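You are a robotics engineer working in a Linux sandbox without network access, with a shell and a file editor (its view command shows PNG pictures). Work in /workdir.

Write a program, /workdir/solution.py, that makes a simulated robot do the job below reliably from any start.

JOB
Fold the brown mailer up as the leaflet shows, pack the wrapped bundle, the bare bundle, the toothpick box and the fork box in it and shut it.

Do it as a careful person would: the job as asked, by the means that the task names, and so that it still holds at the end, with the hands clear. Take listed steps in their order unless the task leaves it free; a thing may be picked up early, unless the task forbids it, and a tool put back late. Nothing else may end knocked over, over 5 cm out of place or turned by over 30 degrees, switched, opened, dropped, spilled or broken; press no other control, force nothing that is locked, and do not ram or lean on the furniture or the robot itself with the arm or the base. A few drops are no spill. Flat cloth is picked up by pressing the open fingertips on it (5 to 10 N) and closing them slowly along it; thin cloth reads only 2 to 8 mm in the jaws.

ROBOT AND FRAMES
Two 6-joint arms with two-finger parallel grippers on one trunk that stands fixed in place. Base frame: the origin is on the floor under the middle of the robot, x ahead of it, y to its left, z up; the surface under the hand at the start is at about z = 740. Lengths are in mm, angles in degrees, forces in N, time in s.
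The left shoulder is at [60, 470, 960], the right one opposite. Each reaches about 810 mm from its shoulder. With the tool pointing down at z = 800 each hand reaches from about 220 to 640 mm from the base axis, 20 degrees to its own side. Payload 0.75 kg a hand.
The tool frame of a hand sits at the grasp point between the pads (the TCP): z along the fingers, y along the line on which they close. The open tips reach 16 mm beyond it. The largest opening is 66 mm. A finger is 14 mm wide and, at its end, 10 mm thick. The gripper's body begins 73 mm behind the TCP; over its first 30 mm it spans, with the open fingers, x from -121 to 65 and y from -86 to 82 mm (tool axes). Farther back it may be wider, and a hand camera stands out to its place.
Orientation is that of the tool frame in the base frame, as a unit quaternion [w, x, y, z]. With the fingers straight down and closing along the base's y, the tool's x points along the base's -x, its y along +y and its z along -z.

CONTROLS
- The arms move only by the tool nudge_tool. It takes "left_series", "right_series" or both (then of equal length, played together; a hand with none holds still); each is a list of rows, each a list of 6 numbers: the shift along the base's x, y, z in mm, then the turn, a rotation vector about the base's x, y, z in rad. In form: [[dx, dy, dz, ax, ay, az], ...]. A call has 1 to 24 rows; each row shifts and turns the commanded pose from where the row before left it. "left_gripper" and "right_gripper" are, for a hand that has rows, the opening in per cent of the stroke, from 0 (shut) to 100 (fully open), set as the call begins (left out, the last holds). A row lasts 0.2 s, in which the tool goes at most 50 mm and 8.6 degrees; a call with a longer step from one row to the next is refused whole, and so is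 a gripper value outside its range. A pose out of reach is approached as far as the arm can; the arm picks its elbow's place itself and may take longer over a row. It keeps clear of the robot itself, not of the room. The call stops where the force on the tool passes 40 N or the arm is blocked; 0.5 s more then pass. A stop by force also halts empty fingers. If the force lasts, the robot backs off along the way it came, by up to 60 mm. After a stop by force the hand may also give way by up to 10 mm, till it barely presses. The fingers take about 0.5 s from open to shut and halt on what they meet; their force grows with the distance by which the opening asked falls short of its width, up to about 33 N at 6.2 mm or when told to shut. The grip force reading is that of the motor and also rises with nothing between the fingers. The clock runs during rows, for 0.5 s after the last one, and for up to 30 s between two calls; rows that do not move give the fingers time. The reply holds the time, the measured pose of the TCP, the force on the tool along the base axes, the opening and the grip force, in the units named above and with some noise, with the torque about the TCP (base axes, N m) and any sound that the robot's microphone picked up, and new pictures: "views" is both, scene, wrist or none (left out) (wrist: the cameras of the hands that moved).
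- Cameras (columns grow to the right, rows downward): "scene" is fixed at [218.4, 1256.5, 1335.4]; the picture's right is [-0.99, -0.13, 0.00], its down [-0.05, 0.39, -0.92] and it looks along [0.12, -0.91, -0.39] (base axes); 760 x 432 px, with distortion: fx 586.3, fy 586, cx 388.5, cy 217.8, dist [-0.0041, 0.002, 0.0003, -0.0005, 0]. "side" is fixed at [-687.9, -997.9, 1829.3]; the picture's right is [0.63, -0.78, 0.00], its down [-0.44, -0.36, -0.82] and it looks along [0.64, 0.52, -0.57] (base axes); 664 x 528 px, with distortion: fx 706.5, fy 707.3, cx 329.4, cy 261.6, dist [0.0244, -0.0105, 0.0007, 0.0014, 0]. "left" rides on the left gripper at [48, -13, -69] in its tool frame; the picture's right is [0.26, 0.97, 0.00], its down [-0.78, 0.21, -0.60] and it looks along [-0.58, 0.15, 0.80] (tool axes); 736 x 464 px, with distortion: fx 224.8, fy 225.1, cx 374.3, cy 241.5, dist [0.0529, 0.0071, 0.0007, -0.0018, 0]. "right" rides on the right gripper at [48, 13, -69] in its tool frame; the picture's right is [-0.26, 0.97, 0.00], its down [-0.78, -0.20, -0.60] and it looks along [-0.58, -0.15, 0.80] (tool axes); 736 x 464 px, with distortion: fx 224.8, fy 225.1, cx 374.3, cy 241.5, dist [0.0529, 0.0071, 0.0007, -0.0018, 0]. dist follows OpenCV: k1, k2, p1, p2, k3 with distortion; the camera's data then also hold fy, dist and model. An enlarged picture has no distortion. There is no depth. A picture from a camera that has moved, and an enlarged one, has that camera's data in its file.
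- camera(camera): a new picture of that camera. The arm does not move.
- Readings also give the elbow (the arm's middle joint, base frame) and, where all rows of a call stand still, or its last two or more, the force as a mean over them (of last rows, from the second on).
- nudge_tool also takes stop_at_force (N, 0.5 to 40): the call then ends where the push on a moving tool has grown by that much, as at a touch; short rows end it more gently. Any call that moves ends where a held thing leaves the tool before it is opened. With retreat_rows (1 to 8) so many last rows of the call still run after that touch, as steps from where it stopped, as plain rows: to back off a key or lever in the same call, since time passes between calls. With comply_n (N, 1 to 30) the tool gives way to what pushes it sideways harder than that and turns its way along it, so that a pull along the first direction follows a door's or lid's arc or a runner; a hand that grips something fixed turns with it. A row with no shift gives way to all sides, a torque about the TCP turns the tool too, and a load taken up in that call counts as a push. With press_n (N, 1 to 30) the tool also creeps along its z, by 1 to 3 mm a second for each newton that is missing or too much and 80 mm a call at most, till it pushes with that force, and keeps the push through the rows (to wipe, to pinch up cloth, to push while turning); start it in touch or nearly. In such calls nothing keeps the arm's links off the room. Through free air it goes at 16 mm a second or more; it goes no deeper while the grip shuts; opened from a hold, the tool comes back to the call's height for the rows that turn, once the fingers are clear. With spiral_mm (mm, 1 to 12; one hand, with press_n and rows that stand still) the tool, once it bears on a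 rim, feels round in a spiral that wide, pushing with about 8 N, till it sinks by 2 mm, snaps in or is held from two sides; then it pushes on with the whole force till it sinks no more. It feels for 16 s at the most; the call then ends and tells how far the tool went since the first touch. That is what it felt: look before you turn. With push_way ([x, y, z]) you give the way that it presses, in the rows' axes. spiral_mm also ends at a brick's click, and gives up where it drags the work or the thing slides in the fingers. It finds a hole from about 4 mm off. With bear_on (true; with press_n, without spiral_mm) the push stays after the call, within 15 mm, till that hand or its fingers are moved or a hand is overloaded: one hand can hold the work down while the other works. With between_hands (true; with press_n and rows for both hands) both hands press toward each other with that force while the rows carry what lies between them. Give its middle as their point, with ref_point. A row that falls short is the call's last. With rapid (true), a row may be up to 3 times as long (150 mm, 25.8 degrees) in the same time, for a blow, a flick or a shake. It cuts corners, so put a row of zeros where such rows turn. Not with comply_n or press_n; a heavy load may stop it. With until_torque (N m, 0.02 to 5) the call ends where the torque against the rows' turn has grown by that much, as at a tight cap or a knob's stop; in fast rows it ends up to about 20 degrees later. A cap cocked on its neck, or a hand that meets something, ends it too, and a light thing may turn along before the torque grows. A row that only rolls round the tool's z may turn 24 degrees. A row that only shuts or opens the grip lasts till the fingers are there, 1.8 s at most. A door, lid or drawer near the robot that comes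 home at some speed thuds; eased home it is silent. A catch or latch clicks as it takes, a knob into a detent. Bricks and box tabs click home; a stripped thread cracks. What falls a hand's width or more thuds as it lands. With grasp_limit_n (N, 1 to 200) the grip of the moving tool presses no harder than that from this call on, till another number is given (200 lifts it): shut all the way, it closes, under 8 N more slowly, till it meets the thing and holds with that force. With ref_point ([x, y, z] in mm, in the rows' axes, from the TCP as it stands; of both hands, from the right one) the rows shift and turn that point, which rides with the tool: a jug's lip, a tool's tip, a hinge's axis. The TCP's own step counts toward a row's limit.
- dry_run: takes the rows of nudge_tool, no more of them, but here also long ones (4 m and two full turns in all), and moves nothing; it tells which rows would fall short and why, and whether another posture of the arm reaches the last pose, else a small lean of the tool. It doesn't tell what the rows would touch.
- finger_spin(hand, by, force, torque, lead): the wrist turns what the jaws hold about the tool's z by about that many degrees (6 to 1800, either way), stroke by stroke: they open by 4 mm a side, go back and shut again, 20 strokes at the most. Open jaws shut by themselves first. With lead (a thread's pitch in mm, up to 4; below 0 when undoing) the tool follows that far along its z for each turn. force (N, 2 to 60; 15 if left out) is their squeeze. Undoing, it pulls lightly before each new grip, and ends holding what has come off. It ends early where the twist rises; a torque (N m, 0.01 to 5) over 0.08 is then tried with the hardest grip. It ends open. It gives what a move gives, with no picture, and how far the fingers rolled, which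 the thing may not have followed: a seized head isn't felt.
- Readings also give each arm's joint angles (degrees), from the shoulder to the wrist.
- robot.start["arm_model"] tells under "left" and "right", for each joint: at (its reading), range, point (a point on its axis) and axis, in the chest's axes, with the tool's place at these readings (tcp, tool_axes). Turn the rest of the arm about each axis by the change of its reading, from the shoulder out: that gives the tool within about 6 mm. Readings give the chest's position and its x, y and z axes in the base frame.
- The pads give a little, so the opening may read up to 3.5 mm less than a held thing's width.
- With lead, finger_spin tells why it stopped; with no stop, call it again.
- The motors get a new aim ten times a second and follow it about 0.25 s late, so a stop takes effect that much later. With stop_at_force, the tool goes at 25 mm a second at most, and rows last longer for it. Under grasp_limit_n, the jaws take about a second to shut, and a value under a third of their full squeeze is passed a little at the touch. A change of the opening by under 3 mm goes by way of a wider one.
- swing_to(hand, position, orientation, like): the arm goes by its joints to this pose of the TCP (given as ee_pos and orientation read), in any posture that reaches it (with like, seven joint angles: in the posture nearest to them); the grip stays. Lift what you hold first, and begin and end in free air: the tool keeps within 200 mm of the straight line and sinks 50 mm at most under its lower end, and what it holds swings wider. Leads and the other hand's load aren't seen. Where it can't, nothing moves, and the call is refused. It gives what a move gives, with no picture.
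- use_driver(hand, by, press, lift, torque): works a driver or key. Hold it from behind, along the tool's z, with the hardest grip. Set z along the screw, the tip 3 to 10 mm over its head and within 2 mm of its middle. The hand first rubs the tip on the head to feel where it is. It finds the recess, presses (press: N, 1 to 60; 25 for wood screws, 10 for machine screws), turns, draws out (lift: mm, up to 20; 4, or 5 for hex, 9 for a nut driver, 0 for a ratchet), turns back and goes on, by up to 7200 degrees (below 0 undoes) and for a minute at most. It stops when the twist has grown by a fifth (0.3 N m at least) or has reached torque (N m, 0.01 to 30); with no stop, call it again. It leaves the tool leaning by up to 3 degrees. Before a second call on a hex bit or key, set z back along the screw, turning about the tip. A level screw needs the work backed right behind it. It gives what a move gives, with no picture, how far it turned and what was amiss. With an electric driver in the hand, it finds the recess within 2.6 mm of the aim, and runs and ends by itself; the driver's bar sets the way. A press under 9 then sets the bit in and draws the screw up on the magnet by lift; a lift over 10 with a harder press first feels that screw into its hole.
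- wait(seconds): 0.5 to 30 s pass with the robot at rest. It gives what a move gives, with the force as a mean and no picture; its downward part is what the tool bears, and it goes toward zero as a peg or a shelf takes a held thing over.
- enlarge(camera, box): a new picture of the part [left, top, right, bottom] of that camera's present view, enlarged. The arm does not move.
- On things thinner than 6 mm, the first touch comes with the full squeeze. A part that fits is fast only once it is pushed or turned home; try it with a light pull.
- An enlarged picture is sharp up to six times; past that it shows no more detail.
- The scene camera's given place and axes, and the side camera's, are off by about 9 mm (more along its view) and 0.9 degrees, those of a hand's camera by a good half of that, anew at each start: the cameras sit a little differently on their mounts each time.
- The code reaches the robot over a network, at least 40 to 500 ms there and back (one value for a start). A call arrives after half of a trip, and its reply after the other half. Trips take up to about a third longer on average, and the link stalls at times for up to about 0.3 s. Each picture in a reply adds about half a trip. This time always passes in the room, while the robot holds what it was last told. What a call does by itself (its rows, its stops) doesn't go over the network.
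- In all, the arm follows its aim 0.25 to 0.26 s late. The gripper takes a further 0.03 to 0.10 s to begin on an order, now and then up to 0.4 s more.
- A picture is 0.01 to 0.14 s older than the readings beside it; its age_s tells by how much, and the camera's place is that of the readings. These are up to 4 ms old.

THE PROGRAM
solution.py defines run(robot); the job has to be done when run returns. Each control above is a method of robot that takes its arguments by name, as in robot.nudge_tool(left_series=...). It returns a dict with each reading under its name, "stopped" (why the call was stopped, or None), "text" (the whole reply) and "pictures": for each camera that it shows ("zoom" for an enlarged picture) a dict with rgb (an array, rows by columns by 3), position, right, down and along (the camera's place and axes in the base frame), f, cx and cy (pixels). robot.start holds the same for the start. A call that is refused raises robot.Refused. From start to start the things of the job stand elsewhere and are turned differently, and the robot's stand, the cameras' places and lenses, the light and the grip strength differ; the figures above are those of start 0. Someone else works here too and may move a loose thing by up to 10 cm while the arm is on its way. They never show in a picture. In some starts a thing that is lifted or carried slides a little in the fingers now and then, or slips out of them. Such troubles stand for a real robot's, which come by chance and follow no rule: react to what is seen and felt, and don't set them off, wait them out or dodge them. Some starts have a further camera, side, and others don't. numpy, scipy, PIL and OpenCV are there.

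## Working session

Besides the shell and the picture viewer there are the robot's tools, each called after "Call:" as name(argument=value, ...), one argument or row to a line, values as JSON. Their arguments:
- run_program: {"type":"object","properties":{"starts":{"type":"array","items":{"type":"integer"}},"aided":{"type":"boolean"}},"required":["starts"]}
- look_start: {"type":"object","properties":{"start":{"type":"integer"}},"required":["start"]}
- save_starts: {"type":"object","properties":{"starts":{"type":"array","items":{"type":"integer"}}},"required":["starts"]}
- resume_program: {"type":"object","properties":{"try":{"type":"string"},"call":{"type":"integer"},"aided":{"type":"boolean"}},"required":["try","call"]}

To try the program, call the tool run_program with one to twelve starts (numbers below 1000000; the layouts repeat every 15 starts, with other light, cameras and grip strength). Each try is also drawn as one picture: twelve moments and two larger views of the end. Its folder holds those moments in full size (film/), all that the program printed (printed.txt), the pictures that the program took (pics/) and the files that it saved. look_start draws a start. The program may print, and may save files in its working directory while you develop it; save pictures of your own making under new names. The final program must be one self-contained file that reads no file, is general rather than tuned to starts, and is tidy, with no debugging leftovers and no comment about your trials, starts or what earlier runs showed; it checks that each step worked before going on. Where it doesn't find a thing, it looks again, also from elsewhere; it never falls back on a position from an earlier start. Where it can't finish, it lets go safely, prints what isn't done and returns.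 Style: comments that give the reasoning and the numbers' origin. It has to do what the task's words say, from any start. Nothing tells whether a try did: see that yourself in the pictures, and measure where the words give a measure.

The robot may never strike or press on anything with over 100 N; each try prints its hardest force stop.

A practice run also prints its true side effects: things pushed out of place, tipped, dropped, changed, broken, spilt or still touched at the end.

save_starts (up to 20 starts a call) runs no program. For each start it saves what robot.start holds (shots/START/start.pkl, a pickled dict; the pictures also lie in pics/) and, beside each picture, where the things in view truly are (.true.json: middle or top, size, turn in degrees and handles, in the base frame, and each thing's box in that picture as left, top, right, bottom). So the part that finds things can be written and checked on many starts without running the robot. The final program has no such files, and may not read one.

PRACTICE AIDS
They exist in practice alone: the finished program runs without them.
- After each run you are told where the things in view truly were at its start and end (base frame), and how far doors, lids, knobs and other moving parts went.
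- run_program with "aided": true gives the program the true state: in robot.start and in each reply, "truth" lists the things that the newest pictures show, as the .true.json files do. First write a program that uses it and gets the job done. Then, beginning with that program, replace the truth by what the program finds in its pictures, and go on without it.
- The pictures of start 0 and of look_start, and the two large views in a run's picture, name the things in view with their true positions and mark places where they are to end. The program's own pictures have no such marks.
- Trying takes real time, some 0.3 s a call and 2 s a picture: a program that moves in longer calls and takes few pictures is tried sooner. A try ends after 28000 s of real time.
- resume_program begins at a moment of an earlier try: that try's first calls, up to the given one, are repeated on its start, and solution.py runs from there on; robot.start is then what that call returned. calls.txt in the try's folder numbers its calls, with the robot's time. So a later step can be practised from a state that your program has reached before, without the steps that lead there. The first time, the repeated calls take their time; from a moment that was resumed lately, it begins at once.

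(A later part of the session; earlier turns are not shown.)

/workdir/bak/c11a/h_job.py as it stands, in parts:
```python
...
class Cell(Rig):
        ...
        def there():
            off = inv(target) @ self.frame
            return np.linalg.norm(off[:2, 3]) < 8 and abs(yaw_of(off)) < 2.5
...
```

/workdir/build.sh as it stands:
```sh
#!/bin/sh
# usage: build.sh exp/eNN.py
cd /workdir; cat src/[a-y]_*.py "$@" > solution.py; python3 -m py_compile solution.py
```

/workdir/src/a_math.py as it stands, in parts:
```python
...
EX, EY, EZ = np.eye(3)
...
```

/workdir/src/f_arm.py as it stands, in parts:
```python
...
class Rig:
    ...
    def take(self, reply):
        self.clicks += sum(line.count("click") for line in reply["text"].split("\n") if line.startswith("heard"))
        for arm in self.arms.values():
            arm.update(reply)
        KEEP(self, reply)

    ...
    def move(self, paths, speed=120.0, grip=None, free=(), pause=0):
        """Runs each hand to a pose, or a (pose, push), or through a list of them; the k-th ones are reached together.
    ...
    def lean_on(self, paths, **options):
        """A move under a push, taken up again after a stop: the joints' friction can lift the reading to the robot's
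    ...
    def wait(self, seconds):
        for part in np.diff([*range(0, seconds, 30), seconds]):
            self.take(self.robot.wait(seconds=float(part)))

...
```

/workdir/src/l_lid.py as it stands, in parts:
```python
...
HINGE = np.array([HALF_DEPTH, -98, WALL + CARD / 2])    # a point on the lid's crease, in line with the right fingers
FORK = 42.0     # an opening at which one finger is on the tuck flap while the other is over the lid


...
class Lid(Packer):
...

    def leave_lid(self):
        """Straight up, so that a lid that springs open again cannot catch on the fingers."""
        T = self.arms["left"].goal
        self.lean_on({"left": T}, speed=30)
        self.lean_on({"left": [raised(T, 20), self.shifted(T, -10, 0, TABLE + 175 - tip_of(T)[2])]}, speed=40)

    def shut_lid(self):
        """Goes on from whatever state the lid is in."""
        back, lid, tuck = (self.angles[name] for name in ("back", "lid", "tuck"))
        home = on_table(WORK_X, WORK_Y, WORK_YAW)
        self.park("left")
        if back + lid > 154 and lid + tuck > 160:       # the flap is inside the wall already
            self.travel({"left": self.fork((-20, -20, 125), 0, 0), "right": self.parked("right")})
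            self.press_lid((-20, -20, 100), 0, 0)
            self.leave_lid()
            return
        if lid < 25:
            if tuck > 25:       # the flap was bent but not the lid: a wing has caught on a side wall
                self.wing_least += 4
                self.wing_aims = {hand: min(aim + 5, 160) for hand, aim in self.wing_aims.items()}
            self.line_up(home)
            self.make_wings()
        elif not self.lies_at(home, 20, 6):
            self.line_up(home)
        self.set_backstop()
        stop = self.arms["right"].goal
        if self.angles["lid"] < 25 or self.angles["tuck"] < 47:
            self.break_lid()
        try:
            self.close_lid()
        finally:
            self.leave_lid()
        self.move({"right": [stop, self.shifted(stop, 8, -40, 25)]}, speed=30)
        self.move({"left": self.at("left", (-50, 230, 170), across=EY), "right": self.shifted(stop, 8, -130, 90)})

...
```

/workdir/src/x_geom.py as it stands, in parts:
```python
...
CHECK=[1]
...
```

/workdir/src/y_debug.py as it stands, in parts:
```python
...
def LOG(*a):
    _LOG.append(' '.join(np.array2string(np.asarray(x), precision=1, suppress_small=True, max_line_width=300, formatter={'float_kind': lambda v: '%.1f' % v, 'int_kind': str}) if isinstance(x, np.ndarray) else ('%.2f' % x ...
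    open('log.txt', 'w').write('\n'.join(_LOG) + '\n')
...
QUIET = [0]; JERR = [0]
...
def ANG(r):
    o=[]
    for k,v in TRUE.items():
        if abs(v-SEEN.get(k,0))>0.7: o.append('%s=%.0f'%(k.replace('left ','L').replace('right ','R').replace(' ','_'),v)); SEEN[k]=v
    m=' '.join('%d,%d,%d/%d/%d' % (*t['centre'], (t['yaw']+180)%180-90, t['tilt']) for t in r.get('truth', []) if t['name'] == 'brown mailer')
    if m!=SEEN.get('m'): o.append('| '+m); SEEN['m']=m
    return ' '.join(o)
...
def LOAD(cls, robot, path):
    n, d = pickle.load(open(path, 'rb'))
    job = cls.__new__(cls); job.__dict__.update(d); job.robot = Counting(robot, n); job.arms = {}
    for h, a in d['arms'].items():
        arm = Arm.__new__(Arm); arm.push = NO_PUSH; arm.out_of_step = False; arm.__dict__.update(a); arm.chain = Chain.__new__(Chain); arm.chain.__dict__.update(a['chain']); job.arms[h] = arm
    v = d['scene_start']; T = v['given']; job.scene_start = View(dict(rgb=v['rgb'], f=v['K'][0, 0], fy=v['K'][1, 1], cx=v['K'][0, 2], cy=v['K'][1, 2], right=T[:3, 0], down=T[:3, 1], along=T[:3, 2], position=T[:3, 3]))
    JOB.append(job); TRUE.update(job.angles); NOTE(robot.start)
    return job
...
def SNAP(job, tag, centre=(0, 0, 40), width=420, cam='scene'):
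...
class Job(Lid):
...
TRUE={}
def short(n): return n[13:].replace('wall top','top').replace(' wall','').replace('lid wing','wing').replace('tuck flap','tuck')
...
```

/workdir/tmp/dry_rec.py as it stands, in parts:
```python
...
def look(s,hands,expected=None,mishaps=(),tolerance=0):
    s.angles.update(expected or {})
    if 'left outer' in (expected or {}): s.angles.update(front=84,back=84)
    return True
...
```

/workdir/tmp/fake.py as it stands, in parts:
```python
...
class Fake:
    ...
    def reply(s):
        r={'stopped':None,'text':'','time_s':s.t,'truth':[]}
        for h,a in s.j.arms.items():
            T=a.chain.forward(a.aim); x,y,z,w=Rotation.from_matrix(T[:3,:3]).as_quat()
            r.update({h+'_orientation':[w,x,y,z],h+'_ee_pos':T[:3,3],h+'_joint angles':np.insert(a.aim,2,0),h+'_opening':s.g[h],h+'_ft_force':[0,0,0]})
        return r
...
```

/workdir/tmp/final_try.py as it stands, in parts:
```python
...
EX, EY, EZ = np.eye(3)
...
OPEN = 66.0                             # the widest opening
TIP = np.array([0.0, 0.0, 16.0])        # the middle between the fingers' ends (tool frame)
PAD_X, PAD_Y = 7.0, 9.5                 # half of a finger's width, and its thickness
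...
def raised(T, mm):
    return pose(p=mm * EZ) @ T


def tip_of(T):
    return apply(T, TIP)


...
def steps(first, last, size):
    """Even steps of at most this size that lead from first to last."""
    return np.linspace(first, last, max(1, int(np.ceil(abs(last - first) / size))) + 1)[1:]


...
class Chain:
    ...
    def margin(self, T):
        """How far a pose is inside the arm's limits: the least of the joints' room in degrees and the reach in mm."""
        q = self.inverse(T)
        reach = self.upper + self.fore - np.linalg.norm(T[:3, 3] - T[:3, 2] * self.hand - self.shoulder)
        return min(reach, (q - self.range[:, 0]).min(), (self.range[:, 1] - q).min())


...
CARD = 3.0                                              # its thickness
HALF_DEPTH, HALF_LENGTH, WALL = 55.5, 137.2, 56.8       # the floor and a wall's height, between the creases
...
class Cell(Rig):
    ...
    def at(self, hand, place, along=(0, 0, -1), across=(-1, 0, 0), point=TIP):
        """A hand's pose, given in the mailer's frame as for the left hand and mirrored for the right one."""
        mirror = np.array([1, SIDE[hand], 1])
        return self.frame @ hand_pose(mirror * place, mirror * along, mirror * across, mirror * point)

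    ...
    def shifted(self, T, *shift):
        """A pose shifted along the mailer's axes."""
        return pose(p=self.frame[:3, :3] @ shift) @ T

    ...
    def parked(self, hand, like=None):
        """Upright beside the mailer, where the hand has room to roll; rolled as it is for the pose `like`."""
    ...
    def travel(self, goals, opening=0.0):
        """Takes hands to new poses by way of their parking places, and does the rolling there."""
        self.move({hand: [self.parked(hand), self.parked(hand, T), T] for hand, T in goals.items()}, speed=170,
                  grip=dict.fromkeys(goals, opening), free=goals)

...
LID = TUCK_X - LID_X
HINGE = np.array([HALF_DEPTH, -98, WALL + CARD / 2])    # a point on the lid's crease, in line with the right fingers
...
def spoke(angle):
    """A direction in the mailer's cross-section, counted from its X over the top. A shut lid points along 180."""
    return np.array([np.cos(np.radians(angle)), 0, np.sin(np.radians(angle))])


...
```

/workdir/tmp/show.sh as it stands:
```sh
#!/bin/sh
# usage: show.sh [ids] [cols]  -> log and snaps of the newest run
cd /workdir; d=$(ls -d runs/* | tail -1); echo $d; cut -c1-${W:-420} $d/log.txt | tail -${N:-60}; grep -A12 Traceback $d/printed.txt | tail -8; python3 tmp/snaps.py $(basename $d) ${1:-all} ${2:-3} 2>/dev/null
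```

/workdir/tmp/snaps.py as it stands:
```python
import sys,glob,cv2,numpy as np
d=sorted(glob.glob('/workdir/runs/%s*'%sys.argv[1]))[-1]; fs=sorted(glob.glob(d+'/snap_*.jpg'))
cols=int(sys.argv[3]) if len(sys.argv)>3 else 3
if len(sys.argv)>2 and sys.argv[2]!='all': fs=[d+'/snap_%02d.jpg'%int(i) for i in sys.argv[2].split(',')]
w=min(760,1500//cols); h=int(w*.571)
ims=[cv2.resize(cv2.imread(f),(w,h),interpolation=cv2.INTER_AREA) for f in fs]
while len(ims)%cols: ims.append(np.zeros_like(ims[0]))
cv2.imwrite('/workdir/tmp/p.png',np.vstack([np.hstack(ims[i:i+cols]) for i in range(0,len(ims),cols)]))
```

```bash
cd /workdir; W=200 N=70 sh tmp/show.sh
```

```text
runs/094_start365
 miss [0.4 1.0 1.1] strain [0.3 0.8] Rinner=89 Router=90 Rtop=90 Rwing=90 Rfront_ear=89 back=91 lid=34 Lwing=88 front=84 Ltop=89 tuck=63 Lfront_ear=89 Lback_ear=90 Louter=90 Linner=90 Rback_ear=90 | 3
 miss [0.8 1.6 -0.0] strain [0.9 0.8] lid=38 tuck=66 | 362,34,741/4/0
 miss [-0.2 2.1 -2.3] strain [0.7 -0.8] lid=39 tuck=72 | 363,34,741/4/0
 miss [0.7 1.9 0.0] strain [1.2 -0.8] lid=42 tuck=80
 miss [0.4 2.0 -0.9] strain [1.5 -1.5] lid=44 tuck=86 | 363,35,741/4/0
 miss [-2.2 3.6 -5.0] strain [-0.0 -5.0] tuck=94 | 361,33,742/5/0
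 miss [-0.5 3.5 -1.1] strain [-0.4 -5.7] lid=47 tuck=102
  t=1284.70 [-17.5 -101.4 105.9] [63.9 50.8 48.1 -7.2 68.7 -20.2] 42.30 2.70 [-16.0 18.0 4.0] lid 49.4 tuck 111.7
  t=1285.90 [-17.3 -101.4 105.8] [63.9 50.8 48.0 -7.2 68.7 -20.2] 42.30 2.40 [-14.0 17.0 4.0] lid 49.4 tuck 112.3
  t=1287.20 [-17.0 -101.4 105.8] [63.9 50.9 48.0 -7.2 68.7 -20.3] 42.30 2.60 [-14.0 16.0 5.0] lid 49.4 tuck 112.8
  t=1288.40 [-16.8 -101.6 105.9] [63.8 51.0 47.8 -7.2 68.8 -20.3] 42.30 2.90 [-13.0 14.0 5.0] lid 49.3 tuck 113.3
 miss [-2.0 3.6 -0.1] strain [-1.7 -5.8] lid=49 tuck=113 | 361,33,741/5/0
LOOK #433 0.005 [362.9 32.8] 4.8 err [1.9 2.1] -0.1 lid=52/49 tuck=109/113 Ltop=76/89 Linner=97/90 Rtop=83/90 Rinner=95/89 | 
  t=1293.00 [-20.5 -101.3 98.6] [61.9 54.2 42.5 -1.0 73.4 -22.8] 42.30 2.60 [-17.0 18.0 4.0] lid 51.9 tuck 114.4
  t=1294.20 [-20.3 -101.3 98.5] [61.9 54.2 42.4 -1.0 73.4 -22.8] 42.30 3.30 [-16.0 16.0 3.0] lid 51.9 tuck 114.8
  t=1295.50 [-20.1 -101.3 98.5] [61.9 54.2 42.3 -1.0 73.4 -22.8] 42.30 2.60 [-14.0 15.0 4.0] lid 51.9 tuck 115.2
  t=1296.70 [-19.9 -101.1 98.6] [61.8 54.2 42.4 -1.0 73.4 -22.8] 42.30 2.30 [-14.0 14.0 4.0] lid 51.9 tuck 115.6
 miss [2.3 3.2 1.3] strain [-0.1 -4.9] lid=52 tuck=116
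  t=1298.90 [-19.6 -101.1 98.6] [61.8 54.2 42.4 -1.0 73.4 -22.9] 42.30 2.80 [-13.0 13.0 6.0] lid 51.8 tuck 116.3
  t=1300.20 [-19.4 -101.1 98.5] [61.8 54.2 42.3 -1.0 73.4 -22.9] 42.30 2.80 [-13.0 11.0 6.0] lid 51.8 tuck 116.8
  t=1301.40 [-19.2 -101.1 98.5] [61.8 54.1 42.5 -1.0 73.2 -22.9] 42.30 3.00 [-12.0 10.0 6.0] lid 51.8 tuck 117.2
  t=1302.70 [-19.0 -101.1 98.4] [61.8 54.2 42.5 -1.0 73.3 -22.9] 42.30 2.60 [-12.0 10.0 6.0] lid 51.8 tuck 117.5
  t=1303.90 [-18.9 -101.1 98.2] [61.7 54.3 42.3 -0.9 73.4 -23.0] 42.30 2.40 [-5.0 -3.0 8.0] lid 51.8 tuck 117.8
  t=1305.20 [-18.9 -101.1 98.0] [61.7 54.3 42.4 -0.9 73.3 -23.0] 42.30 2.90 [-5.0 -3.0 8.0] lid 51.8 tuck 118.0
  t=1306.40 [-18.7 -101.0 97.7] [61.7 54.4 42.2 -1.0 73.4 -23.0] 42.30 2.60 [-6.0 -2.0 8.0] lid 51.8 tuck 118.2
 miss [0.4 3.1 0.6] strain [0.1 -4.5] tuck=118
  t=1309.30 [-14.7 -98.7 95.3] [61.6 53.2 45.1 -2.1 70.9 -22.6] 39.90 4.60 [6.0 -16.0 4.0] lid 49.2 tuck 129.7
  t=1310.50 [-13.5 -98.2 95.2] [61.6 53.3 44.9 -2.3 71.1 -22.5] 45.80 2.90 [-0.0 -3.0 1.0] lid 47.3 tuck 123.6
  t=1311.80 [-11.1 -97.8 96.7] [61.3 53.3 44.7 -2.2 71.1 -22.6] 41.40 5.20 [-0.0 -2.0 1.0] lid 46.0 tuck 129.6
  t=1313.00 [-10.8 -97.1 96.8] [61.3 53.3 44.6 -2.3 71.3 -22.6] 45.40 2.30 [-0.0 -2.0 2.0] lid 44.5 tuck 126.3
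  t=1314.30 [-8.9 -96.9 96.9] [61.2 53.3 44.6 -2.6 71.2 -22.5] 39.70 4.20 [9.0 -17.0 6.0] lid 43.8 tuck 134.0
  t=1315.50 [-9.2 -95.7 97.0] [61.2 53.1 44.9 -2.5 71.3 -22.7] 39.70 4.30 [-8.0 14.0 -1.0] lid 43.2 tuck 134.8
  t=1316.70 [-8.9 -95.8 96.8] [61.2 52.9 45.4 -2.4 70.7 -22.6] 39.70 4.00 [7.0 -13.0 5.0] lid 42.7 tuck 135.7
open 50
  t=1320.80 [-8.7 -95.6 97.9] [61.2 53.0 45.0 -2.5 71.2 -22.7] 46.00 3.40 [-1.0 2.0 1.0] lid 39.5 tuck 129.2
  t=1322.10 [-9.2 -95.8 97.9] [61.1 53.0 44.9 -2.2 71.3 -22.8] 51.20 1.50 [-2.0 3.0 1.0] lid 38.4 tuck 124.9
  t=1323.30 [-8.1 -95.1 98.3] [61.1 53.0 44.8 -2.5 71.5 -22.7] 45.80 2.50 [-11.0 19.0 -2.0] lid 37.6 tuck 131.3
  t=1324.60 [-7.8 -96.4 98.1] [61.1 53.0 45.0 -2.3 70.9 -22.7] 46.80 2.30 [8.0 -15.0 6.0] lid 37.6 tuck 130.0
  t=1325.80 [-8.1 -96.2 98.0] [61.2 53.0 45.0 -2.6 71.0 -22.5] 51.30 1.60 [6.0 -11.0 3.0] lid 37.5 tuck 125.0
  t=1327.00 [-7.5 -95.8 98.0] [61.1 53.0 45.0 -2.6 71.0 -22.7] 45.00 3.80 [-3.0 7.0 -0.0] lid 37.5 tuck 131.8
```

```bash
cd /workdir
cat > exp/e94.py <<'E'


W=OPEN; A=32.0; YL=-0.28; TT=110
def fork(self, place, lean, tip):
    return self.at("left", place, (np.tan(np.radians(lean)), YL, -1), EY, TIP + tip * EY)
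def on_tuck(self, lid, tuck, lean, shift=0.0, a=A):
    proud = CARD / 2 + PAD_Y * max(0, np.sin(np.radians(180 + lean - tuck)))
    place = HINGE + shift * EX + LID * spoke(lid) + a * spoke(tuck) - proud * spoke(tuck + 90)
    return self.fork(place, lean, -W / 2)
def on_lid(self, lid, reach, lean):
    return self.fork(HINGE + (LID - reach) * spoke(lid) + CARD / 2 * spoke(lid - 90), lean, W / 2)
def touching(lid, bend, a=A, gap=4.5):
    return lid - 180 + np.degrees(np.arcsin((a*np.sin(np.radians(bend)) + gap - 1.5*np.cos(np.radians(bend))*0) / W))
def close_lid(self):
    stop, arm, axes = self.arms["right"].goal, self.arms["left"], self.frame[:3, :3]
    lid = self.angles["back"] + self.angles["lid"]
    tuck, last = lid + self.angles["tuck"], np.clip(lid + 5, 142, 149)
    strain = np.zeros(3)
    def steer(T, push):
        hold = axes @ (-0.8 * max(0, push[0]), 0, -15)
        self.lean_on({"left": (self.shifted(T, *strain), axes @ push), "right": (stop, hold)}, speed=25)
        miss = (tip_of(T) - tip_of(arm.pose)) @ axes
        strain[:] = np.clip(strain + 0.7 * miss * (1, 0, 1), -18, 18)
        LOG(" miss", miss, "strain", strain[::2], 'op',arm.opening, 'g',self.reply['left_gripper_force'], ANG(self.reply))
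    first = self.on_tuck(lid, tuck, 10, WALL * np.cos(np.radians(self.angles["back"])))
    self.move({"left": [self.at("left", (-50, 230, 220), across=EY), raised(first, 35)]},
              speed=170, grip={"left": W}, free=["left"])
    self.move({"left": raised(first, 4)}, speed=40)
    end = touching(last, 102)
    LOG('lean',end,touching(last,TT),touching(158,TT))
    for s in steps(0, 1, 0.125):
        angle = tuck + s * (last + 102 - tuck)
        steer(self.on_tuck(lid + s ** 0.6 * (last - lid), angle, 10 + (end-10) * s, 3 * s), (2 + 2 * s) * spoke(angle + 90))
    SNAP(self,'before',(-10,-98,85),190)
    self.look([], {"lid": last - self.angles["back"], "tuck": 100.0})
    for angle in (last + 1, last + 2, *steps(last + 2, 158, 3.5)):
        steer(self.on_tuck(angle, angle + TT, touching(angle,TT)), 4 * spoke(angle + 203) + np.interp(angle, (142, 150), (3, 6)) * spoke(angle + 90))
    for i in range(4):
        r=self.robot.wait(seconds=0.5); self.take(r); LOG('  probe',arm.opening,r['left_gripper_force'],ANG(r))
    SNAP(self,'crossed',(-10,-98,85),190)
    LOG('margin',arm.chain.margin(arm.goal))
    # provoke: a harder wedge
    for k in (3,6):
        steer(self.shifted(self.on_tuck(158, 158 + TT, touching(158,TT)),k,0,0), 4 * spoke(158 + 203) + 6 * spoke(158 + 90))
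    for i in range(4):
        r=self.robot.wait(seconds=0.5); self.take(r); LOG('  probe',arm.opening,r['left_gripper_force'],ANG(r))
def go(robot):
    QUIET[0]=1; CHECK[0]=1
    Job.fork=fork; Job.on_tuck=on_tuck; Job.on_lid=on_lid; Job.close_lid=close_lid
    j=LOAD(Job,robot,'/workdir/runs/091_start365/ck_418.pkl')
    j.close_lid()
E
./build.sh exp/e94.py; sed -n 1,200p src/x_geom.py | cut -c1-200
```

```text
from scipy.spatial import cKDTree, ConvexHull
def _box(x,y,z): return np.array([(a,b,c) for a in x for b in y for c in z],float)
def _surf(V,d=3.5):
    H=ConvexHull(V); out=[]
    for t in V[H.simplices]:
        n=int(max(np.linalg.norm(t[0]-t[1]),np.linalg.norm(t[0]-t[2]),np.linalg.norm(t[1]-t[2]))/d)+1
        a,b=np.meshgrid(np.arange(n+1),np.arange(n+1)); k=a+b<=n
        out.append(t[0]+a[k,None]/n*(t[1]-t[0])+b[k,None]/n*(t[2]-t[0]))
    P=np.concatenate(out); return P[np.unique(np.round(P/(d*.7)).astype(int),axis=0,return_index=True)[1]]
PAD=_box((-7,7),(0,9.5),(16,-13)); FING0=_box((-7.8,7.8),(1.5,15.4),(-13,-20.5))
FING=_box((-17.8,14),(1.5,23.3),(-20.5,-44)); FING2=_box((-25.7,25.7),(4,25.3),(-44,-73))
def _cyl(r,z0,z1): return np.array([(r*np.cos(a),r*np.sin(a),z) for a in np.arange(8)*np.pi/4 for z in (z0,z1)])
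def _fixed(s): return {'rail':_box((-21,21),(-82,82),(-73,-99)),'plate':_box((-34,34),(-35,35),(-95,-99)),'cube':_box((39,65),(-s*13-13,-s*13+13),(-67,-93)),'motor':_box((-39,14),(-23,23),(-88,-133)),
   'd405':np.array([(x,y,z) for x,z in ((-118,-114),(-103,-90),(-62,-113),(-76,-138),(-38,-133),(-38,-115)) for y in (-23,23)],float),'wrist':_cyl(40,-133,-225)}
_S={'pad':_surf(PAD,2),'fing':np.concatenate([_surf(FING),_surf(FING0)]),'fing2':_surf(FING2)}; _F={h:{k:(V,_surf(V,4.5)) for k,V in _fixed(SIDE[h]).items()} for h in HANDS}
_FORE=_cyl(36,0,300); _FORES=_surf(_FORE,9)
_DT={n:cv2.distanceTransform((PANEL_MAP!=k).astype(np.uint8),cv2.DIST_L2,5)/MAP_SCALE for k,n in enumerate(NAMES)}
def card_gap(P,poses,names=NAMES):
    best=(1e9,None)
    for n in names:
        L=apply(inv(poses[n]),P); c=(L[:,:2]-MAP_ORIGIN)*MAP_SCALE; cc=np.clip(c,0,np.array(PANEL_MAP.shape[::-1])-1); i=np.round(cc).astype(int)
        d=np.hypot(_DT[n][i[:,1],i[:,0]]+np.linalg.norm(c-cc,axis=1)/MAP_SCALE,np.maximum(np.abs(L[:,2])-1.5,0)).min()
        if d<best[0]: best=(d,n)
    return best

def cloud(hand,chain,q,g):
    T,ax,pt=chain.frames(q); out={}
    for s,n in ((1,'+'),(-1,'-')):
        for k in ('pad','fing','fing2'): out[k+n]=apply(T,(_S[k][::3]+[0,g/2,0])*[1,s,1])
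    for k,(V,S) in _F[hand].items(): out[k]=apply(T,S[::3])
    out['fore']=apply(hand_pose(pt[2],pt[3]-pt[2],ax[1],np.zeros(3)),_FORES[::2])
    return out
CHECK=[1]
def PLAN(rig,plan,speed,grip):
    if not CHECK[0] or getattr(rig,'frame',None) is None: return
    poses=panel_poses(tilted(rig.frame,rig.angles.get("rock",0)),{**rig.angles,**TRUE}); worst={}; n=len(plan['left'])
    moving=[h for h in HANDS if np.abs(plan[h][-1][0]-rig.arms[h].aim-rig.arms[h].offset).max()>0.5]
    if not moving: return
    for i in range(n):
        C={h:cloud(h,rig.arms[h].chain,plan[h][i][0],(grip or {}).get(h,rig.arms[h].opening)) for h in HANDS}
        for h in moving:
            for k,P in C[h].items():
                found=[]
                if k[:3] not in ("pad","fin") or (speed>=100 and i>=2): found.append((*card_gap(P,poses),6))
                if k[:3] not in ('pad','fin'): found.append((P[:,2].min()-TABLE,'table',25))
                found.append((np.maximum(P[:,0]-160,P[:,2]-838).min(),'stand',8))
                found.append((np.maximum(np.maximum(640-P[:,0],P[:,1]+80),P[:,2]-980).min(),'leaflet',10))
                for d,name,lim in found:
                    key='%s %s/%s'%(h[0].upper(),k.strip('+-'),name)
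                    if d<lim and d<worst.get(key,(99,))[0]: worst[key]=(d,i)
        if i%2==0:
            d=cKDTree(np.concatenate(list(C['left'].values()))[::2]).query(np.concatenate(list(C['right'].values()))[::2],distance_upper_bound=40)[0].min()
            if d<25 and d<worst.get('hands',(99,))[0]: worst['hands']=(d,i)
    if worst:
        import sys
        f=sys._getframe(2); LOG('  NEAR %s:%s:%d'%((f.f_back or f).f_code.co_name,f.f_code.co_name,f.f_lineno),'#%d'%(rig.robot.n+1),'; '.join('%s %.0f@%d/%d'%(k,d,i,n) for k,(d,i) in worst.items()))
```

Call:
resume_program(
  try="091_start365",
  call=418,
  aided=true,
)

```text
start 365: the program ran to its end; ended at 1307 s after 29 calls; force stops 0; side effects: sample box back is still touched; sample box flap is still touched; picture: runs/095_start365/film.png
truly, at the start (base frame, mm): brown mailer middle [380.0, 41.0, 741.0], turned -90.0 degrees; wrapped bundle middle [555.0, 271.0, 750.0], turned -117.0 degrees; brown mailer inside top [384.0, 41.0, 743.0], turned -90.0 degrees; bare bundle middle [467.0, -269.0, 750.0], turned -78.0 degrees; toothpick box middle [413.0, 426.0, 750.0], turned 31.0 degrees; fork box middle [370.0, -360.0, 750.0], turned -12.0 degrees; brown mailer left outer wall middle [379.0, 207.0, 741.0], turned to 0.0 degrees (shut 90.0, open 0.0); brown mailer left wall top middle [379.0, 239.0, 741.0], turned to 0.0 degrees (shut 90.0, open 0.0); brown mailer left inner wall middle [378.0, 270.0, 741.0], turned to 0.0 degrees (shut 90.0, open 0.0); brown mailer left front ear middle [296.0, 198.0, 741.0], turned to -0.0 degrees (shut 90.0, open 0.0); brown mailer left back ear middle [462.0, 200.0, 741.0], turned to 0.0 degrees (shut 90.0, open 0.0); brown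 mailer right inner wall middle [382.0, -188.0, 741.0], turned to 0.0 degrees (shut 90.0, open 0.0); brown mailer right wall top middle [382.0, -157.0, 741.0], turned to 0.0 degrees (shut 90.0, open 0.0); brown mailer right outer wall middle [382.0, -125.0, 741.0], turned to 0.0 degrees (shut 90.0, open 0.0); brown mailer right front ear middle [299.0, -118.0, 741.0], turned to -0.0 degrees (shut 90.0, open 0.0); brown mailer right back ear middle [464.0, -117.0, 741.0], turned to 0.0 degrees (shut 90.0, open 0.0)
truly, at the end (base frame, mm): brown mailer middle [363.0, 35.0, 742.0], turned -86.0 degrees; wrapped bundle middle [397.0, 41.0, 753.0], turned -174.0 degrees; brown mailer inside top [367.0, 35.0, 743.0], turned -86.0 degrees; bare bundle middle [363.0, 31.0, 753.0], turned 4.0 degrees; toothpick box middle [375.0, 97.0, 773.0], turned -85.0 degrees; fork box middle [384.0, -7.0, 773.0], turned 96.0 degrees; brown mailer right lid wing middle [369.0, -91.0, 800.0], turned to 89.7 degrees (shut 90.0, open 0.0); brown mailer right wall top middle [373.0, -99.0, 799.0], turned to 90.0 degrees (shut 90.0, open 0.0); brown mailer right inner wall middle [373.0, -95.0, 771.0], turned to 89.3 degrees (shut 90.0, open 0.0); brown mailer right outer wall middle [374.0, -102.0, 770.0], turned to 89.5 degrees (shut 90.0, open 0.0); brown mailer right front ear middle [340.0, -101.0, 771.0], turned to 89.4 degrees (shut 90.0, open 0.0); brown mailer lid middle [368.0, 35.0, 819.0], turned to 66.0 degrees (shut 90.0, open 0.0); brown mailer tuck flap middle [322.0, 32.0, 815.0], turned to 120.9 degrees (shut 90.0, open 0.0); brown mailer back wall middle [418.0, 39.0, 770.0], turned to 91.3 degrees (shut 90.0, open 0.0); brown mailer front wall middle [305.0, 31.0,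 770.0], turned to 84.1 degrees (shut 90.0, open 0.0); brown mailer left lid wing middle [350.0, 161.0, 800.0], turned to 88.3 degrees (shut 90.0, open 0.0)
truly, parts that move: brown mailer left outer wall turns from 90 (shut) to 0 (open) degrees: 0 at the start, 0 to 0 on the way, 0 at the end; brown mailer left wall top turns from 90 (shut) to 0 (open) degrees: 0 at the start, 0 to 89.2 on the way, 89.2 at the end; brown mailer left inner wall turns from 90 (shut) to 0 (open) degrees: 0 at the start, 0 to 0 on the way, 0 at the end; brown mailer left front ear turns from 90 (shut) to 0 (open) degrees: -0 at the start, -0 to -0 on the way, -0 at the end; brown mailer left back ear turns from 90 (shut) to 0 (open) degrees: 0 at the start, 0 to 0 on the way, 0 at the end; brown mailer right inner wall turns from 90 (shut) to 0 (open) degrees: 0 at the start, 0 to 89.3 on the way, 89.3 at the end; brown mailer right wall top turns from 90 (shut) to 0 (open) degrees: 0 at the start, 0 to 90 on the way, 90 at the end; brown mailer right outer wall turns from 90 (shut) to 0 (open) degrees: 0 at the start, 0 to 89.5 on the way, 89.5 at the end
```

```bash
cd /workdir; W=200 N=70 sh tmp/show.sh all 2
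```

```text
runs/095_start365
lean -5.15 -6.41 9.59
 miss [0.4 2.4 -1.8] strain [0.2 -1.3] op 65.90 g 0.40 Rinner=89 Router=90 Rtop=90 Rwing=90 Rfront_ear=89 back=91 lid=34 Lwing=88 front=84 Ltop=89 tuck=61 Lfront_ear=89 Lback_ear=90 Louter=90 Linner=9
 miss [1.0 2.6 0.9] strain [1.0 -0.7] op 66.00 g 1.00 lid=38 tuck=68
 miss [-0.4 2.6 -2.0] strain [0.7 -2.1] op 65.90 g 0.60 lid=39 tuck=72 | 363,35,741/4/0
 miss [-0.1 2.6 -0.9] strain [0.6 -2.7] op 66.00 g 1.00 lid=42 tuck=80
 miss [0.7 2.5 -1.7] strain [1.1 -3.9] op 66.00 g 1.00 lid=44 tuck=85
 miss [-0.5 2.8 -0.8] strain [0.8 -4.4] op 66.00 g 1.00 lid=46 tuck=94
 miss [-1.2 3.0 -0.9] strain [-0.1 -5.0] op 66.00 g 1.30 lid=48 tuck=102 | 363,35,741/5/0
 miss [-1.2 3.3 -1.0] strain [-0.9 -5.8] op 66.00 g 1.70 lid=49 tuck=110 | 362,34,741/5/0
SNAP 1 before  L [1.3 -3.3 6.1] op66.0 R [1.2 -0.4 -3.3] op0.3
LOOK #430 0.006 [363.0 33.4] 4.3 err [1.3 1.8] -0.5 lid=51/49 tuck=109/110 Ltop=76/89 Rtop=83/90 Rinner=95/89 | 
 miss [3.0 4.5 2.3] strain [1.1 -4.1] op 66.00 g 0.80 lid=53 tuck=111
 miss [2.1 4.2 2.6] strain [2.6 -2.3] op 66.00 g 1.10 lid=54 tuck=112
 miss [1.9 4.2 2.3] strain [3.9 -0.7] op 66.00 g 1.20 lid=57
 miss [1.6 4.4 1.3] strain [5.1 0.2] op 66.00 g 1.10 lid=59
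 miss [1.5 4.3 1.1] strain [6.1 1.0] op 66.00 g 1.00 lid=63
 miss [0.7 4.3 1.5] strain [6.6 2.0] op 66.00 g 1.10 lid=66 tuck=113
  probe 66.00 1.70 
  probe 66.00 1.00 | 363,34,741/5/0
  probe 66.00 0.80 
  probe 66.00 1.10 
SNAP 2 crossed  L [-6.8 -3.6 -2.2] op66.0 R [1.2 -0.4 -3.3] op0.3
margin 21.75
 miss [1.7 3.0 -0.9] strain [7.8 1.4] op 66.00 g 1.30 lid=65 tuck=116 | 363,35,741/4/0
 miss [1.8 2.9 3.1] strain [9.1 3.5] op 66.00 g 1.10 lid=66 tuck=121
  probe 66.00 0.90 | 363,35,742/4/0
  probe 66.00 1.20 
  probe 66.00 1.90 
  probe 66.00 1.00 
```

View /workdir/tmp/snaps.png

```text
The path /workdir/tmp/snaps.png does not exist. Please provide a valid path.
```

```bash
cd /workdir; cat tmp/snaps.py; cat tmp/lidstat.py; ls -t tmp/*.png tmp/*.jpg | head -3
```

```text
import sys,glob,cv2,numpy as np
d=sorted(glob.glob('/workdir/runs/%s*'%sys.argv[1]))[-1]; fs=sorted(glob.glob(d+'/snap_*.jpg'))
cols=int(sys.argv[3]) if len(sys.argv)>3 else 3
if len(sys.argv)>2 and sys.argv[2]!='all': fs=[d+'/snap_%02d.jpg'%int(i) for i in sys.argv[2].split(',')]
w=min(760,1500//cols); h=int(w*.571)
ims=[cv2.resize(cv2.imread(f),(w,h),interpolation=cv2.INTER_AREA) for f in fs]
while len(ims)%cols: ims.append(np.zeros_like(ims[0]))
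cv2.imwrite('/workdir/tmp/p.png',np.vstack([np.hstack(ims[i:i+cols]) for i in range(0,len(ims),cols)]))
import re,glob,sys
for d in sorted(sum((glob.glob('runs/%s_*'%a) for a in sys.argv[1:]),[])):
    L=open(d+'/log.txt').read().split('\n'); i0=[i for i,l in enumerate(L) if l.startswith('lid bent')]
    if not i0: continue
    lid=tuck=0; out=[]; ph=0; look=''
    for l in L[i0[-1]:]:
        t=l.split('|')[1] if l.startswith('LOOK') else l
        m=re.search(r' lid=(-?\d+)',t); lid=int(m[1]) if m else lid
        m=re.search(r' tuck=(-?\d+)',t); tuck=int(m[1]) if m else tuck
        if l.startswith('LOOK'):
            ph+=1
            if ph==2: look=' '.join([l.split()[1],l.split()[2],re.search(r'err \[\S+',l)[0][5:],*re.findall(r'(?:lid|tuck)=(\d+/\d+)',l)])
        if l.startswith('crossed'): out.append('|')
        if l.startswith(' miss') and ph==2 and '|' not in out: out.append('%d/%d(%.0f)'%(lid,tuck,float(re.search(r'\[(\S+)',l)[1])))
    print(d[-3:],look,':',*out[:9])
tmp/p.png
tmp/v.png
tmp/v2.pngls: cannot access 'tmp/*.jpg': No such file or directory
```

View /workdir/tmp/p.png

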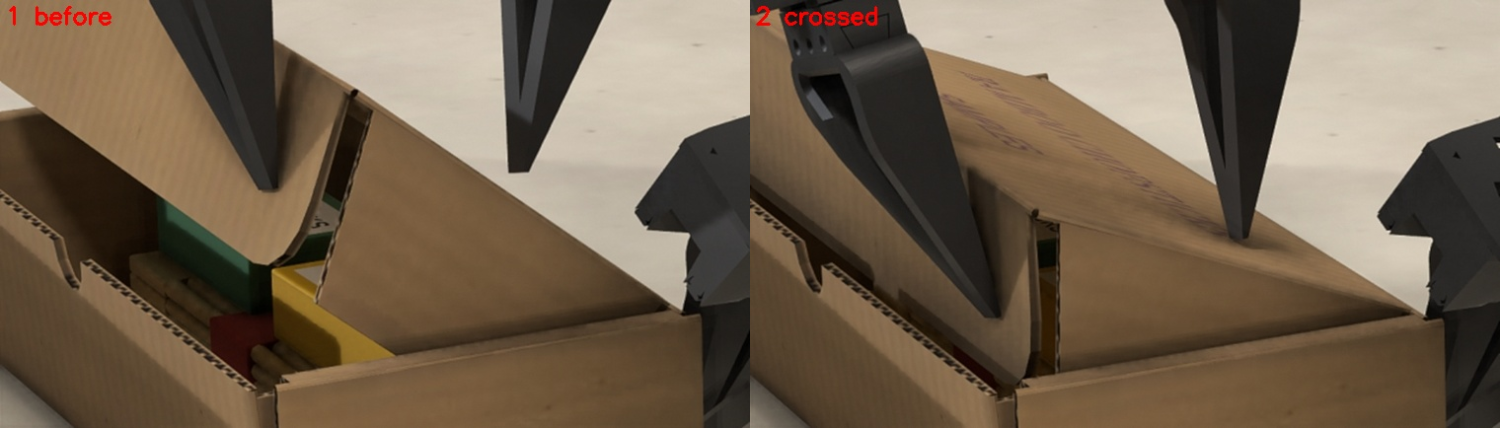

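```bash
cd /workdir; python3 - <<'E'
s=open('src/l_lid.py').read()
a=s.index('    def fork(self'); b=s.index('    def leave_lid(self')
new='''    def fork(self, lid, tuck, reach, lean=None, shift=0.0):
        """The left hand astride the tuck flap's crease; `lid` and `tuck` are the panels' directions. The near finger's
        end is on the flap, `reach` from the crease. Unless a lean is given, the far finger's end is on the lid.
        The jaws are fully open: at a smaller opening they do not stand still between the two springing panels."""
        if lean is None:    # 4.5 mm allow for half the card and for the finger's low corner
            lean = lid - 180 + np.degrees(np.arcsin((reach * np.sin(np.radians(tuck - lid)) + 4.5) / OPEN))
        proud = CARD / 2 + PAD_Y * max(0, np.sin(np.radians(180 + lean - tuck)))
        place = HINGE + shift * EX + LID * spoke(lid) + reach * spoke(tuck) - proud * spoke(tuck + 90)
        return self.at("left", place, (np.tan(np.radians(lean)), -0.28, -1), EY, TIP - OPEN / 2 * EY)

    def close_lid(self):
        """By the panels' sizes, the tuck flap's edge reaches the front wall with the lid at 152 degrees, and passes
        inside only if the flap is bent by over 98. So the near finger bends it to 102 while it draws the lid down,
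        and to 112 over the wall. Then it slides up the flap to stay above the wall, as the far one presses the lid."""
        stop, arm, axes = self.arms["right"].goal, self.arms["left"], self.frame[:3, :3]
        lid = self.angles["back"] + self.angles["lid"]
        tuck, last = lid + self.angles["tuck"], np.clip(lid + 5, 142, 149)
        strain = np.zeros(3)

        def steer(T, push):
            """Goes to T, and aims the next move beyond its goal by most of what this one fell short."""
            hold = axes @ (-0.8 * max(0, push[0]), 0, -15)
            self.lean_on({"left": (self.shifted(T, *strain), axes @ push), "right": (stop, hold)}, speed=25)
            miss = (tip_of(T) - tip_of(arm.pose)) @ axes
            strain[:] = np.clip(strain + 0.7 * miss * (1, 0, 1), -18, 18)
            LOG(" miss", miss, "strain", strain[::2], "op %.1f" % arm.opening, ANG(self.reply))

        def lower(angle, shift):
            bend, reach, inward, down = (np.interp(angle, (142, 155, 160, 166, 172, 180), values) for values in (
                (112, 112, 110, 102, 96, 90), (32, 32, 28, 19, 8, -6), (4, 4, 4, 3, 2, 0), (3, 6, 6, 7, 9, 12)))
            steer(self.fork(angle, angle + bend, reach, shift=shift),
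                  inward * spoke(angle + bend + 90) + down * spoke(angle + 90))
        first = self.fork(lid, tuck, 32, 10, WALL * np.cos(np.radians(self.angles["back"])))
        self.move({"left": [self.at("left", (-50, 230, 220), across=EY), raised(first, 35)]},
                  speed=170, grip={"left": OPEN}, free=["left"])
        self.move({"left": raised(first, 4)}, speed=40)
        for s in steps(0, 1, 0.125):
            angle = tuck + s * (last + 102 - tuck)
            steer(self.fork(lid + s ** 0.6 * (last - lid), angle, 32, 10 + s * (last - 157), 3 * s),
                  (2 + 2 * s) * spoke(angle + 90))
        self.look([], {"lid": last - self.angles["back"], "tuck": 100.0})     # the push may have moved the mailer
        for deeper in (0, 4, 8):
            for angle in (last + 1, last + 2, *steps(last + 2, 166, 3.5)):
                lower(angle, deeper)
            LOG("crossed")
            self.look([], {"lid": 166 - self.angles["back"], "tuck": 100.0})
            if self.angles["back"] + self.angles["lid"] > 157:      # else the flap's edge stands on the wall
                break
        else:
            return
        for angle in (170, 174, 178, 181):
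            lower(angle, (166 - angle) / 3)
        self.press_lid([(self.shifted(arm.goal, 0, 0, -2), 20)])

    def press_lid(self, way):
        """Presses the lid home by these poses and forces, and holds it while its crease sets; friction keeps it there."""
        for T, force in way:
            self.lean_on({"left": (T, -force * EZ)}, speed=20)
        LOG("err", (tip_of(self.arms["left"].pose) - tip_of(self.arms["left"].goal)) @ self.frame[:3, :3], ANG(self.reply))
        self.wait(30)

'''
s=s[:a]+new+s[b:]
s=s.replace('''FORK = 42.0     # an opening at which one finger is on the tuck flap while the other is over the lid
''','')
s=s.replace('''            self.travel({"left": self.fork((-20, -20, 125), 0, 0), "right": self.parked("right")})
            self.press_lid((-20, -20, 100), 0, 0)
''','''            def over(z):
                return self.at("left", (-20, -20, z), (0, -0.15, -1), EY)
            self.travel({"left": over(125), "right": self.parked("right")})
            self.press_lid([(over(98), 6), (over(60), 7), (over(58), 16)])
''')
open('src/l_lid.py','w').write(s)
E
cat > exp/e95.py <<'E'


def go(robot):
    QUIET[0]=1; CHECK[0]=1
    j=LOAD(Job,robot,'/workdir/runs/091_start365/ck_418.pkl')
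    j.close_lid(); SNAP(j,'pressed',(-10,-98,65),220); j.leave_lid(); LOG(ANG(j.reply)); j.wait(30); LOG(ANG(j.reply)); SNAP(j,'end',(0,-98,70),250); LOG(TRUE['lid'],TRUE['tuck'])
E
./build.sh exp/e95.py; grep -n "def steps" -A5 src/a_math.py
```

```text
125:def steps(first, last, size):
126-    """Even steps of at most this size that lead from first to last."""
127-    return np.linspace(first, last, max(1, int(np.ceil(abs(last - first) / size))) + 1)[1:]
128-
129-
130-def hand_pose(place, along, across, point=TIP):
```

Call:
resume_program(
  try="091_start365",
  call=418,
  aided=true,
)

```text
start 365: the program ran to its end; ended at 1374 s after 32 calls; force stops 0; side effects: none; picture: runs/096_start365/film.png
truly, at the start (base frame, mm): brown mailer middle [380.0, 41.0, 741.0], turned -90.0 degrees; wrapped bundle middle [555.0, 271.0, 750.0], turned -117.0 degrees; brown mailer inside top [384.0, 41.0, 743.0], turned -90.0 degrees; bare bundle middle [467.0, -269.0, 750.0], turned -78.0 degrees; toothpick box middle [413.0, 426.0, 750.0], turned 31.0 degrees; fork box middle [370.0, -360.0, 750.0], turned -12.0 degrees; brown mailer left outer wall middle [379.0, 207.0, 741.0], turned to 0.0 degrees (shut 90.0, open 0.0); brown mailer left wall top middle [379.0, 239.0, 741.0], turned to 0.0 degrees (shut 90.0, open 0.0); brown mailer left inner wall middle [378.0, 270.0, 741.0], turned to 0.0 degrees (shut 90.0, open 0.0); brown mailer left front ear middle [296.0, 198.0, 741.0], turned to -0.0 degrees (shut 90.0, open 0.0); brown mailer left back ear middle [462.0, 200.0, 741.0], turned to 0.0 degrees (shut 90.0, open 0.0); brown mailer right inner wall middle [382.0, -188.0, 741.0], turned to 0.0 degrees (shut 90.0, open 0.0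); brown mailer right wall top middle [382.0, -157.0, 741.0], turned to 0.0 degrees (shut 90.0, open 0.0); brown mailer right outer wall middle [382.0, -125.0, 741.0], turned to 0.0 degrees (shut 90.0, open 0.0); brown mailer right front ear middle [299.0, -118.0, 741.0], turned to -0.0 degrees (shut 90.0, open 0.0); brown mailer right back ear middle [464.0, -117.0, 741.0], turned to 0.0 degrees (shut 90.0, open 0.0)
truly, at the end (base frame, mm): brown mailer middle [348.0, 34.0, 741.0], turned -86.0 degrees; wrapped bundle middle [382.0, 41.0, 753.0], turned -174.0 degrees; brown mailer inside top [352.0, 35.0, 743.0], turned -86.0 degrees; bare bundle middle [348.0, 31.0, 753.0], turned 4.0 degrees; toothpick box middle [360.0, 97.0, 773.0], turned -85.0 degrees; fork box middle [368.0, -7.0, 773.0], turned 96.0 degrees; brown mailer right inner wall middle [358.0, -96.0, 771.0], turned to 89.4 degrees (shut 90.0, open 0.0); brown mailer right outer wall middle [359.0, -103.0, 770.0], turned to 89.5 degrees (shut 90.0, open 0.0); brown mailer right wall top middle [358.0, -99.0, 799.0], turned to 89.9 degrees (shut 90.0, open 0.0); brown mailer right lid wing middle [353.0, -92.0, 797.0], turned to 89.7 degrees (shut 90.0, open 0.0); brown mailer back wall middle [403.0, 39.0, 770.0], turned to 91.3 degrees (shut 90.0, open 0.0); brown mailer right front ear middle [325.0, -102.0, 771.0], turned to 89.4 degrees (shut 90.0, open 0.0); brown mailer lid middle [351.0, 35.0, 816.0], turned to 69.6 degrees (shut 90.0, open 0.0); brown mailer tuck flap middle [296.0, 31.0, 809.0], turned to 98.4 degrees (shut 90.0, open 0.0); brown mailer front wall middle [290.0, 30.0, 770.0], turned to 84.1 degrees (shut 90.0, open 0.0); brown mailer left inner wall middle [338.0, 164.0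, 771.0], turned to 90.2 degrees (shut 90.0, open 0.0)
truly, parts that move: brown mailer left outer wall turns from 90 (shut) to 0 (open) degrees: 0 at the start, 0 to 0 on the way, 0 at the end; brown mailer left wall top turns from 90 (shut) to 0 (open) degrees: 0 at the start, 0 to 89.2 on the way, 89.2 at the end; brown mailer left inner wall turns from 90 (shut) to 0 (open) degrees: 0 at the start, 0 to 90.2 on the way, 90.2 at the end; brown mailer left front ear turns from 90 (shut) to 0 (open) degrees: -0 at the start, -0 to -0 on the way, -0 at the end; brown mailer left back ear turns from 90 (shut) to 0 (open) degrees: 0 at the start, 0 to 0 on the way, 0 at the end; brown mailer right inner wall turns from 90 (shut) to 0 (open) degrees: 0 at the start, 0 to 89.4 on the way, 89.4 at the end; brown mailer right wall top turns from 90 (shut) to 0 (open) degrees: 0 at the start, 0 to 90 on the way, 89.9 at the end; brown mailer right outer wall turns from 90 (shut) to 0 (open) degrees: 0 at the start, 0 to 89.5 on the way, 89.5 at the end
```

```bash
cd /workdir; W=200 N=70 sh tmp/show.sh all 2
```

```text
runs/096_start365
 miss [0.9 1.6 -1.2] strain [0.6 -0.8] op 66.0 Rinner=89 Router=90 Rtop=90 Rwing=90 Rfront_ear=89 back=91 lid=33 Lwing=88 front=84 Ltop=89 tuck=62 Lfront_ear=89 Lback_ear=90 Louter=90 Linner=97 Rback_
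 miss [0.6 1.9 -0.8] strain [1.0 -1.4] op 66.0 lid=37 tuck=68
 miss [1.5 1.9 1.6] strain [2.1 -0.3] op 65.9 lid=41 tuck=74 | 363,35,741/4/0
 miss [-0.4 1.9 -2.5] strain [1.8 -2.0] op 66.0 tuck=79
 miss [-0.5 1.9 -3.2] strain [1.5 -4.2] op 66.0 lid=43 tuck=86
 miss [-0.5 2.2 -0.3] strain [1.1 -4.5] op 66.0 lid=46 tuck=95
 miss [-1.1 2.1 -0.4] strain [0.4 -4.7] op 66.0 lid=47 tuck=103
 miss [-2.1 2.3 -0.9] strain [-1.1 -5.3] op 66.0 lid=49 tuck=111 | 362,35,741/5/0
LOOK #429 0.005 [363.3 32.7] 4.2 err [1.2 0.3] -0.4 lid=51/49 tuck=110/111 Ltop=76/89 Rtop=83/90 Rinner=95/89 | 
 miss [3.3 2.7 1.8] strain [1.2 -4.0] op 66.0 lid=52
 miss [0.3 2.8 1.1] strain [1.4 -3.3] op 66.0 tuck=116
 miss [-0.1 2.8 0.9] strain [1.3 -2.6] op 66.0 
 miss [-0.3 2.8 0.5] strain [1.1 -2.3] op 66.0 lid=55
 miss [-0.3 2.4 0.4] strain [0.9 -2.0] op 66.0 lid=58
 miss [-0.8 2.3 -0.8] strain [0.4 -2.6] op 66.0 lid=60
 miss [-1.8 2.7 -1.6] strain [-0.9 -3.7] op 66.0 lid=61
 miss [-3.4 2.5 -2.6] strain [-3.3 -5.5] op 66.0 
 miss [-4.8 2.4 -4.0] strain [-6.7 -8.3] op 66.0 
crossed
LOOK #439 0.017 [362.2 35.2] 4.3 err [0.7 2.8] -0.2 lid=69/62 tuck=100/116 Ltop=76/89 Rtop=83/90 Rinner=95/89 | 
 miss [-4.8 3.5 -5.2] strain [-10.0 -12.0] op 66.0 lid=64 tuck=114 | 361,36,741/4/0
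 miss [-2.3 2.2 -3.7] strain [-11.6 -14.6] op 66.1 lid=72 Lwing=88 tuck=110 | 360,37,741/4/0
 miss [-4.1 1.8 -6.6] strain [-14.5 -18.0] op 66.1 lid=71
 miss [-5.0 3.0 -7.8] strain [-18.0 -18.0] op 66.1 lid=72 | 359,36,742/4/0
err [19.1 -2.9 27.1] lid=73 tuck=109 | 359,36,741/4/0
SNAP 1 pressed lid=74 | 358,36,741/4/0 L [17.5 -2.6 26.6] op66.4 R [1.3 -0.5 -3.4] op0.3
lid=70 tuck=98 Linner=90 | 348,34,741/4/0

SNAP 2 end  L [1.5 -2.6 13.7] op65.6 R [1.1 -0.5 -3.2] op0.3
69.60 98.40
```

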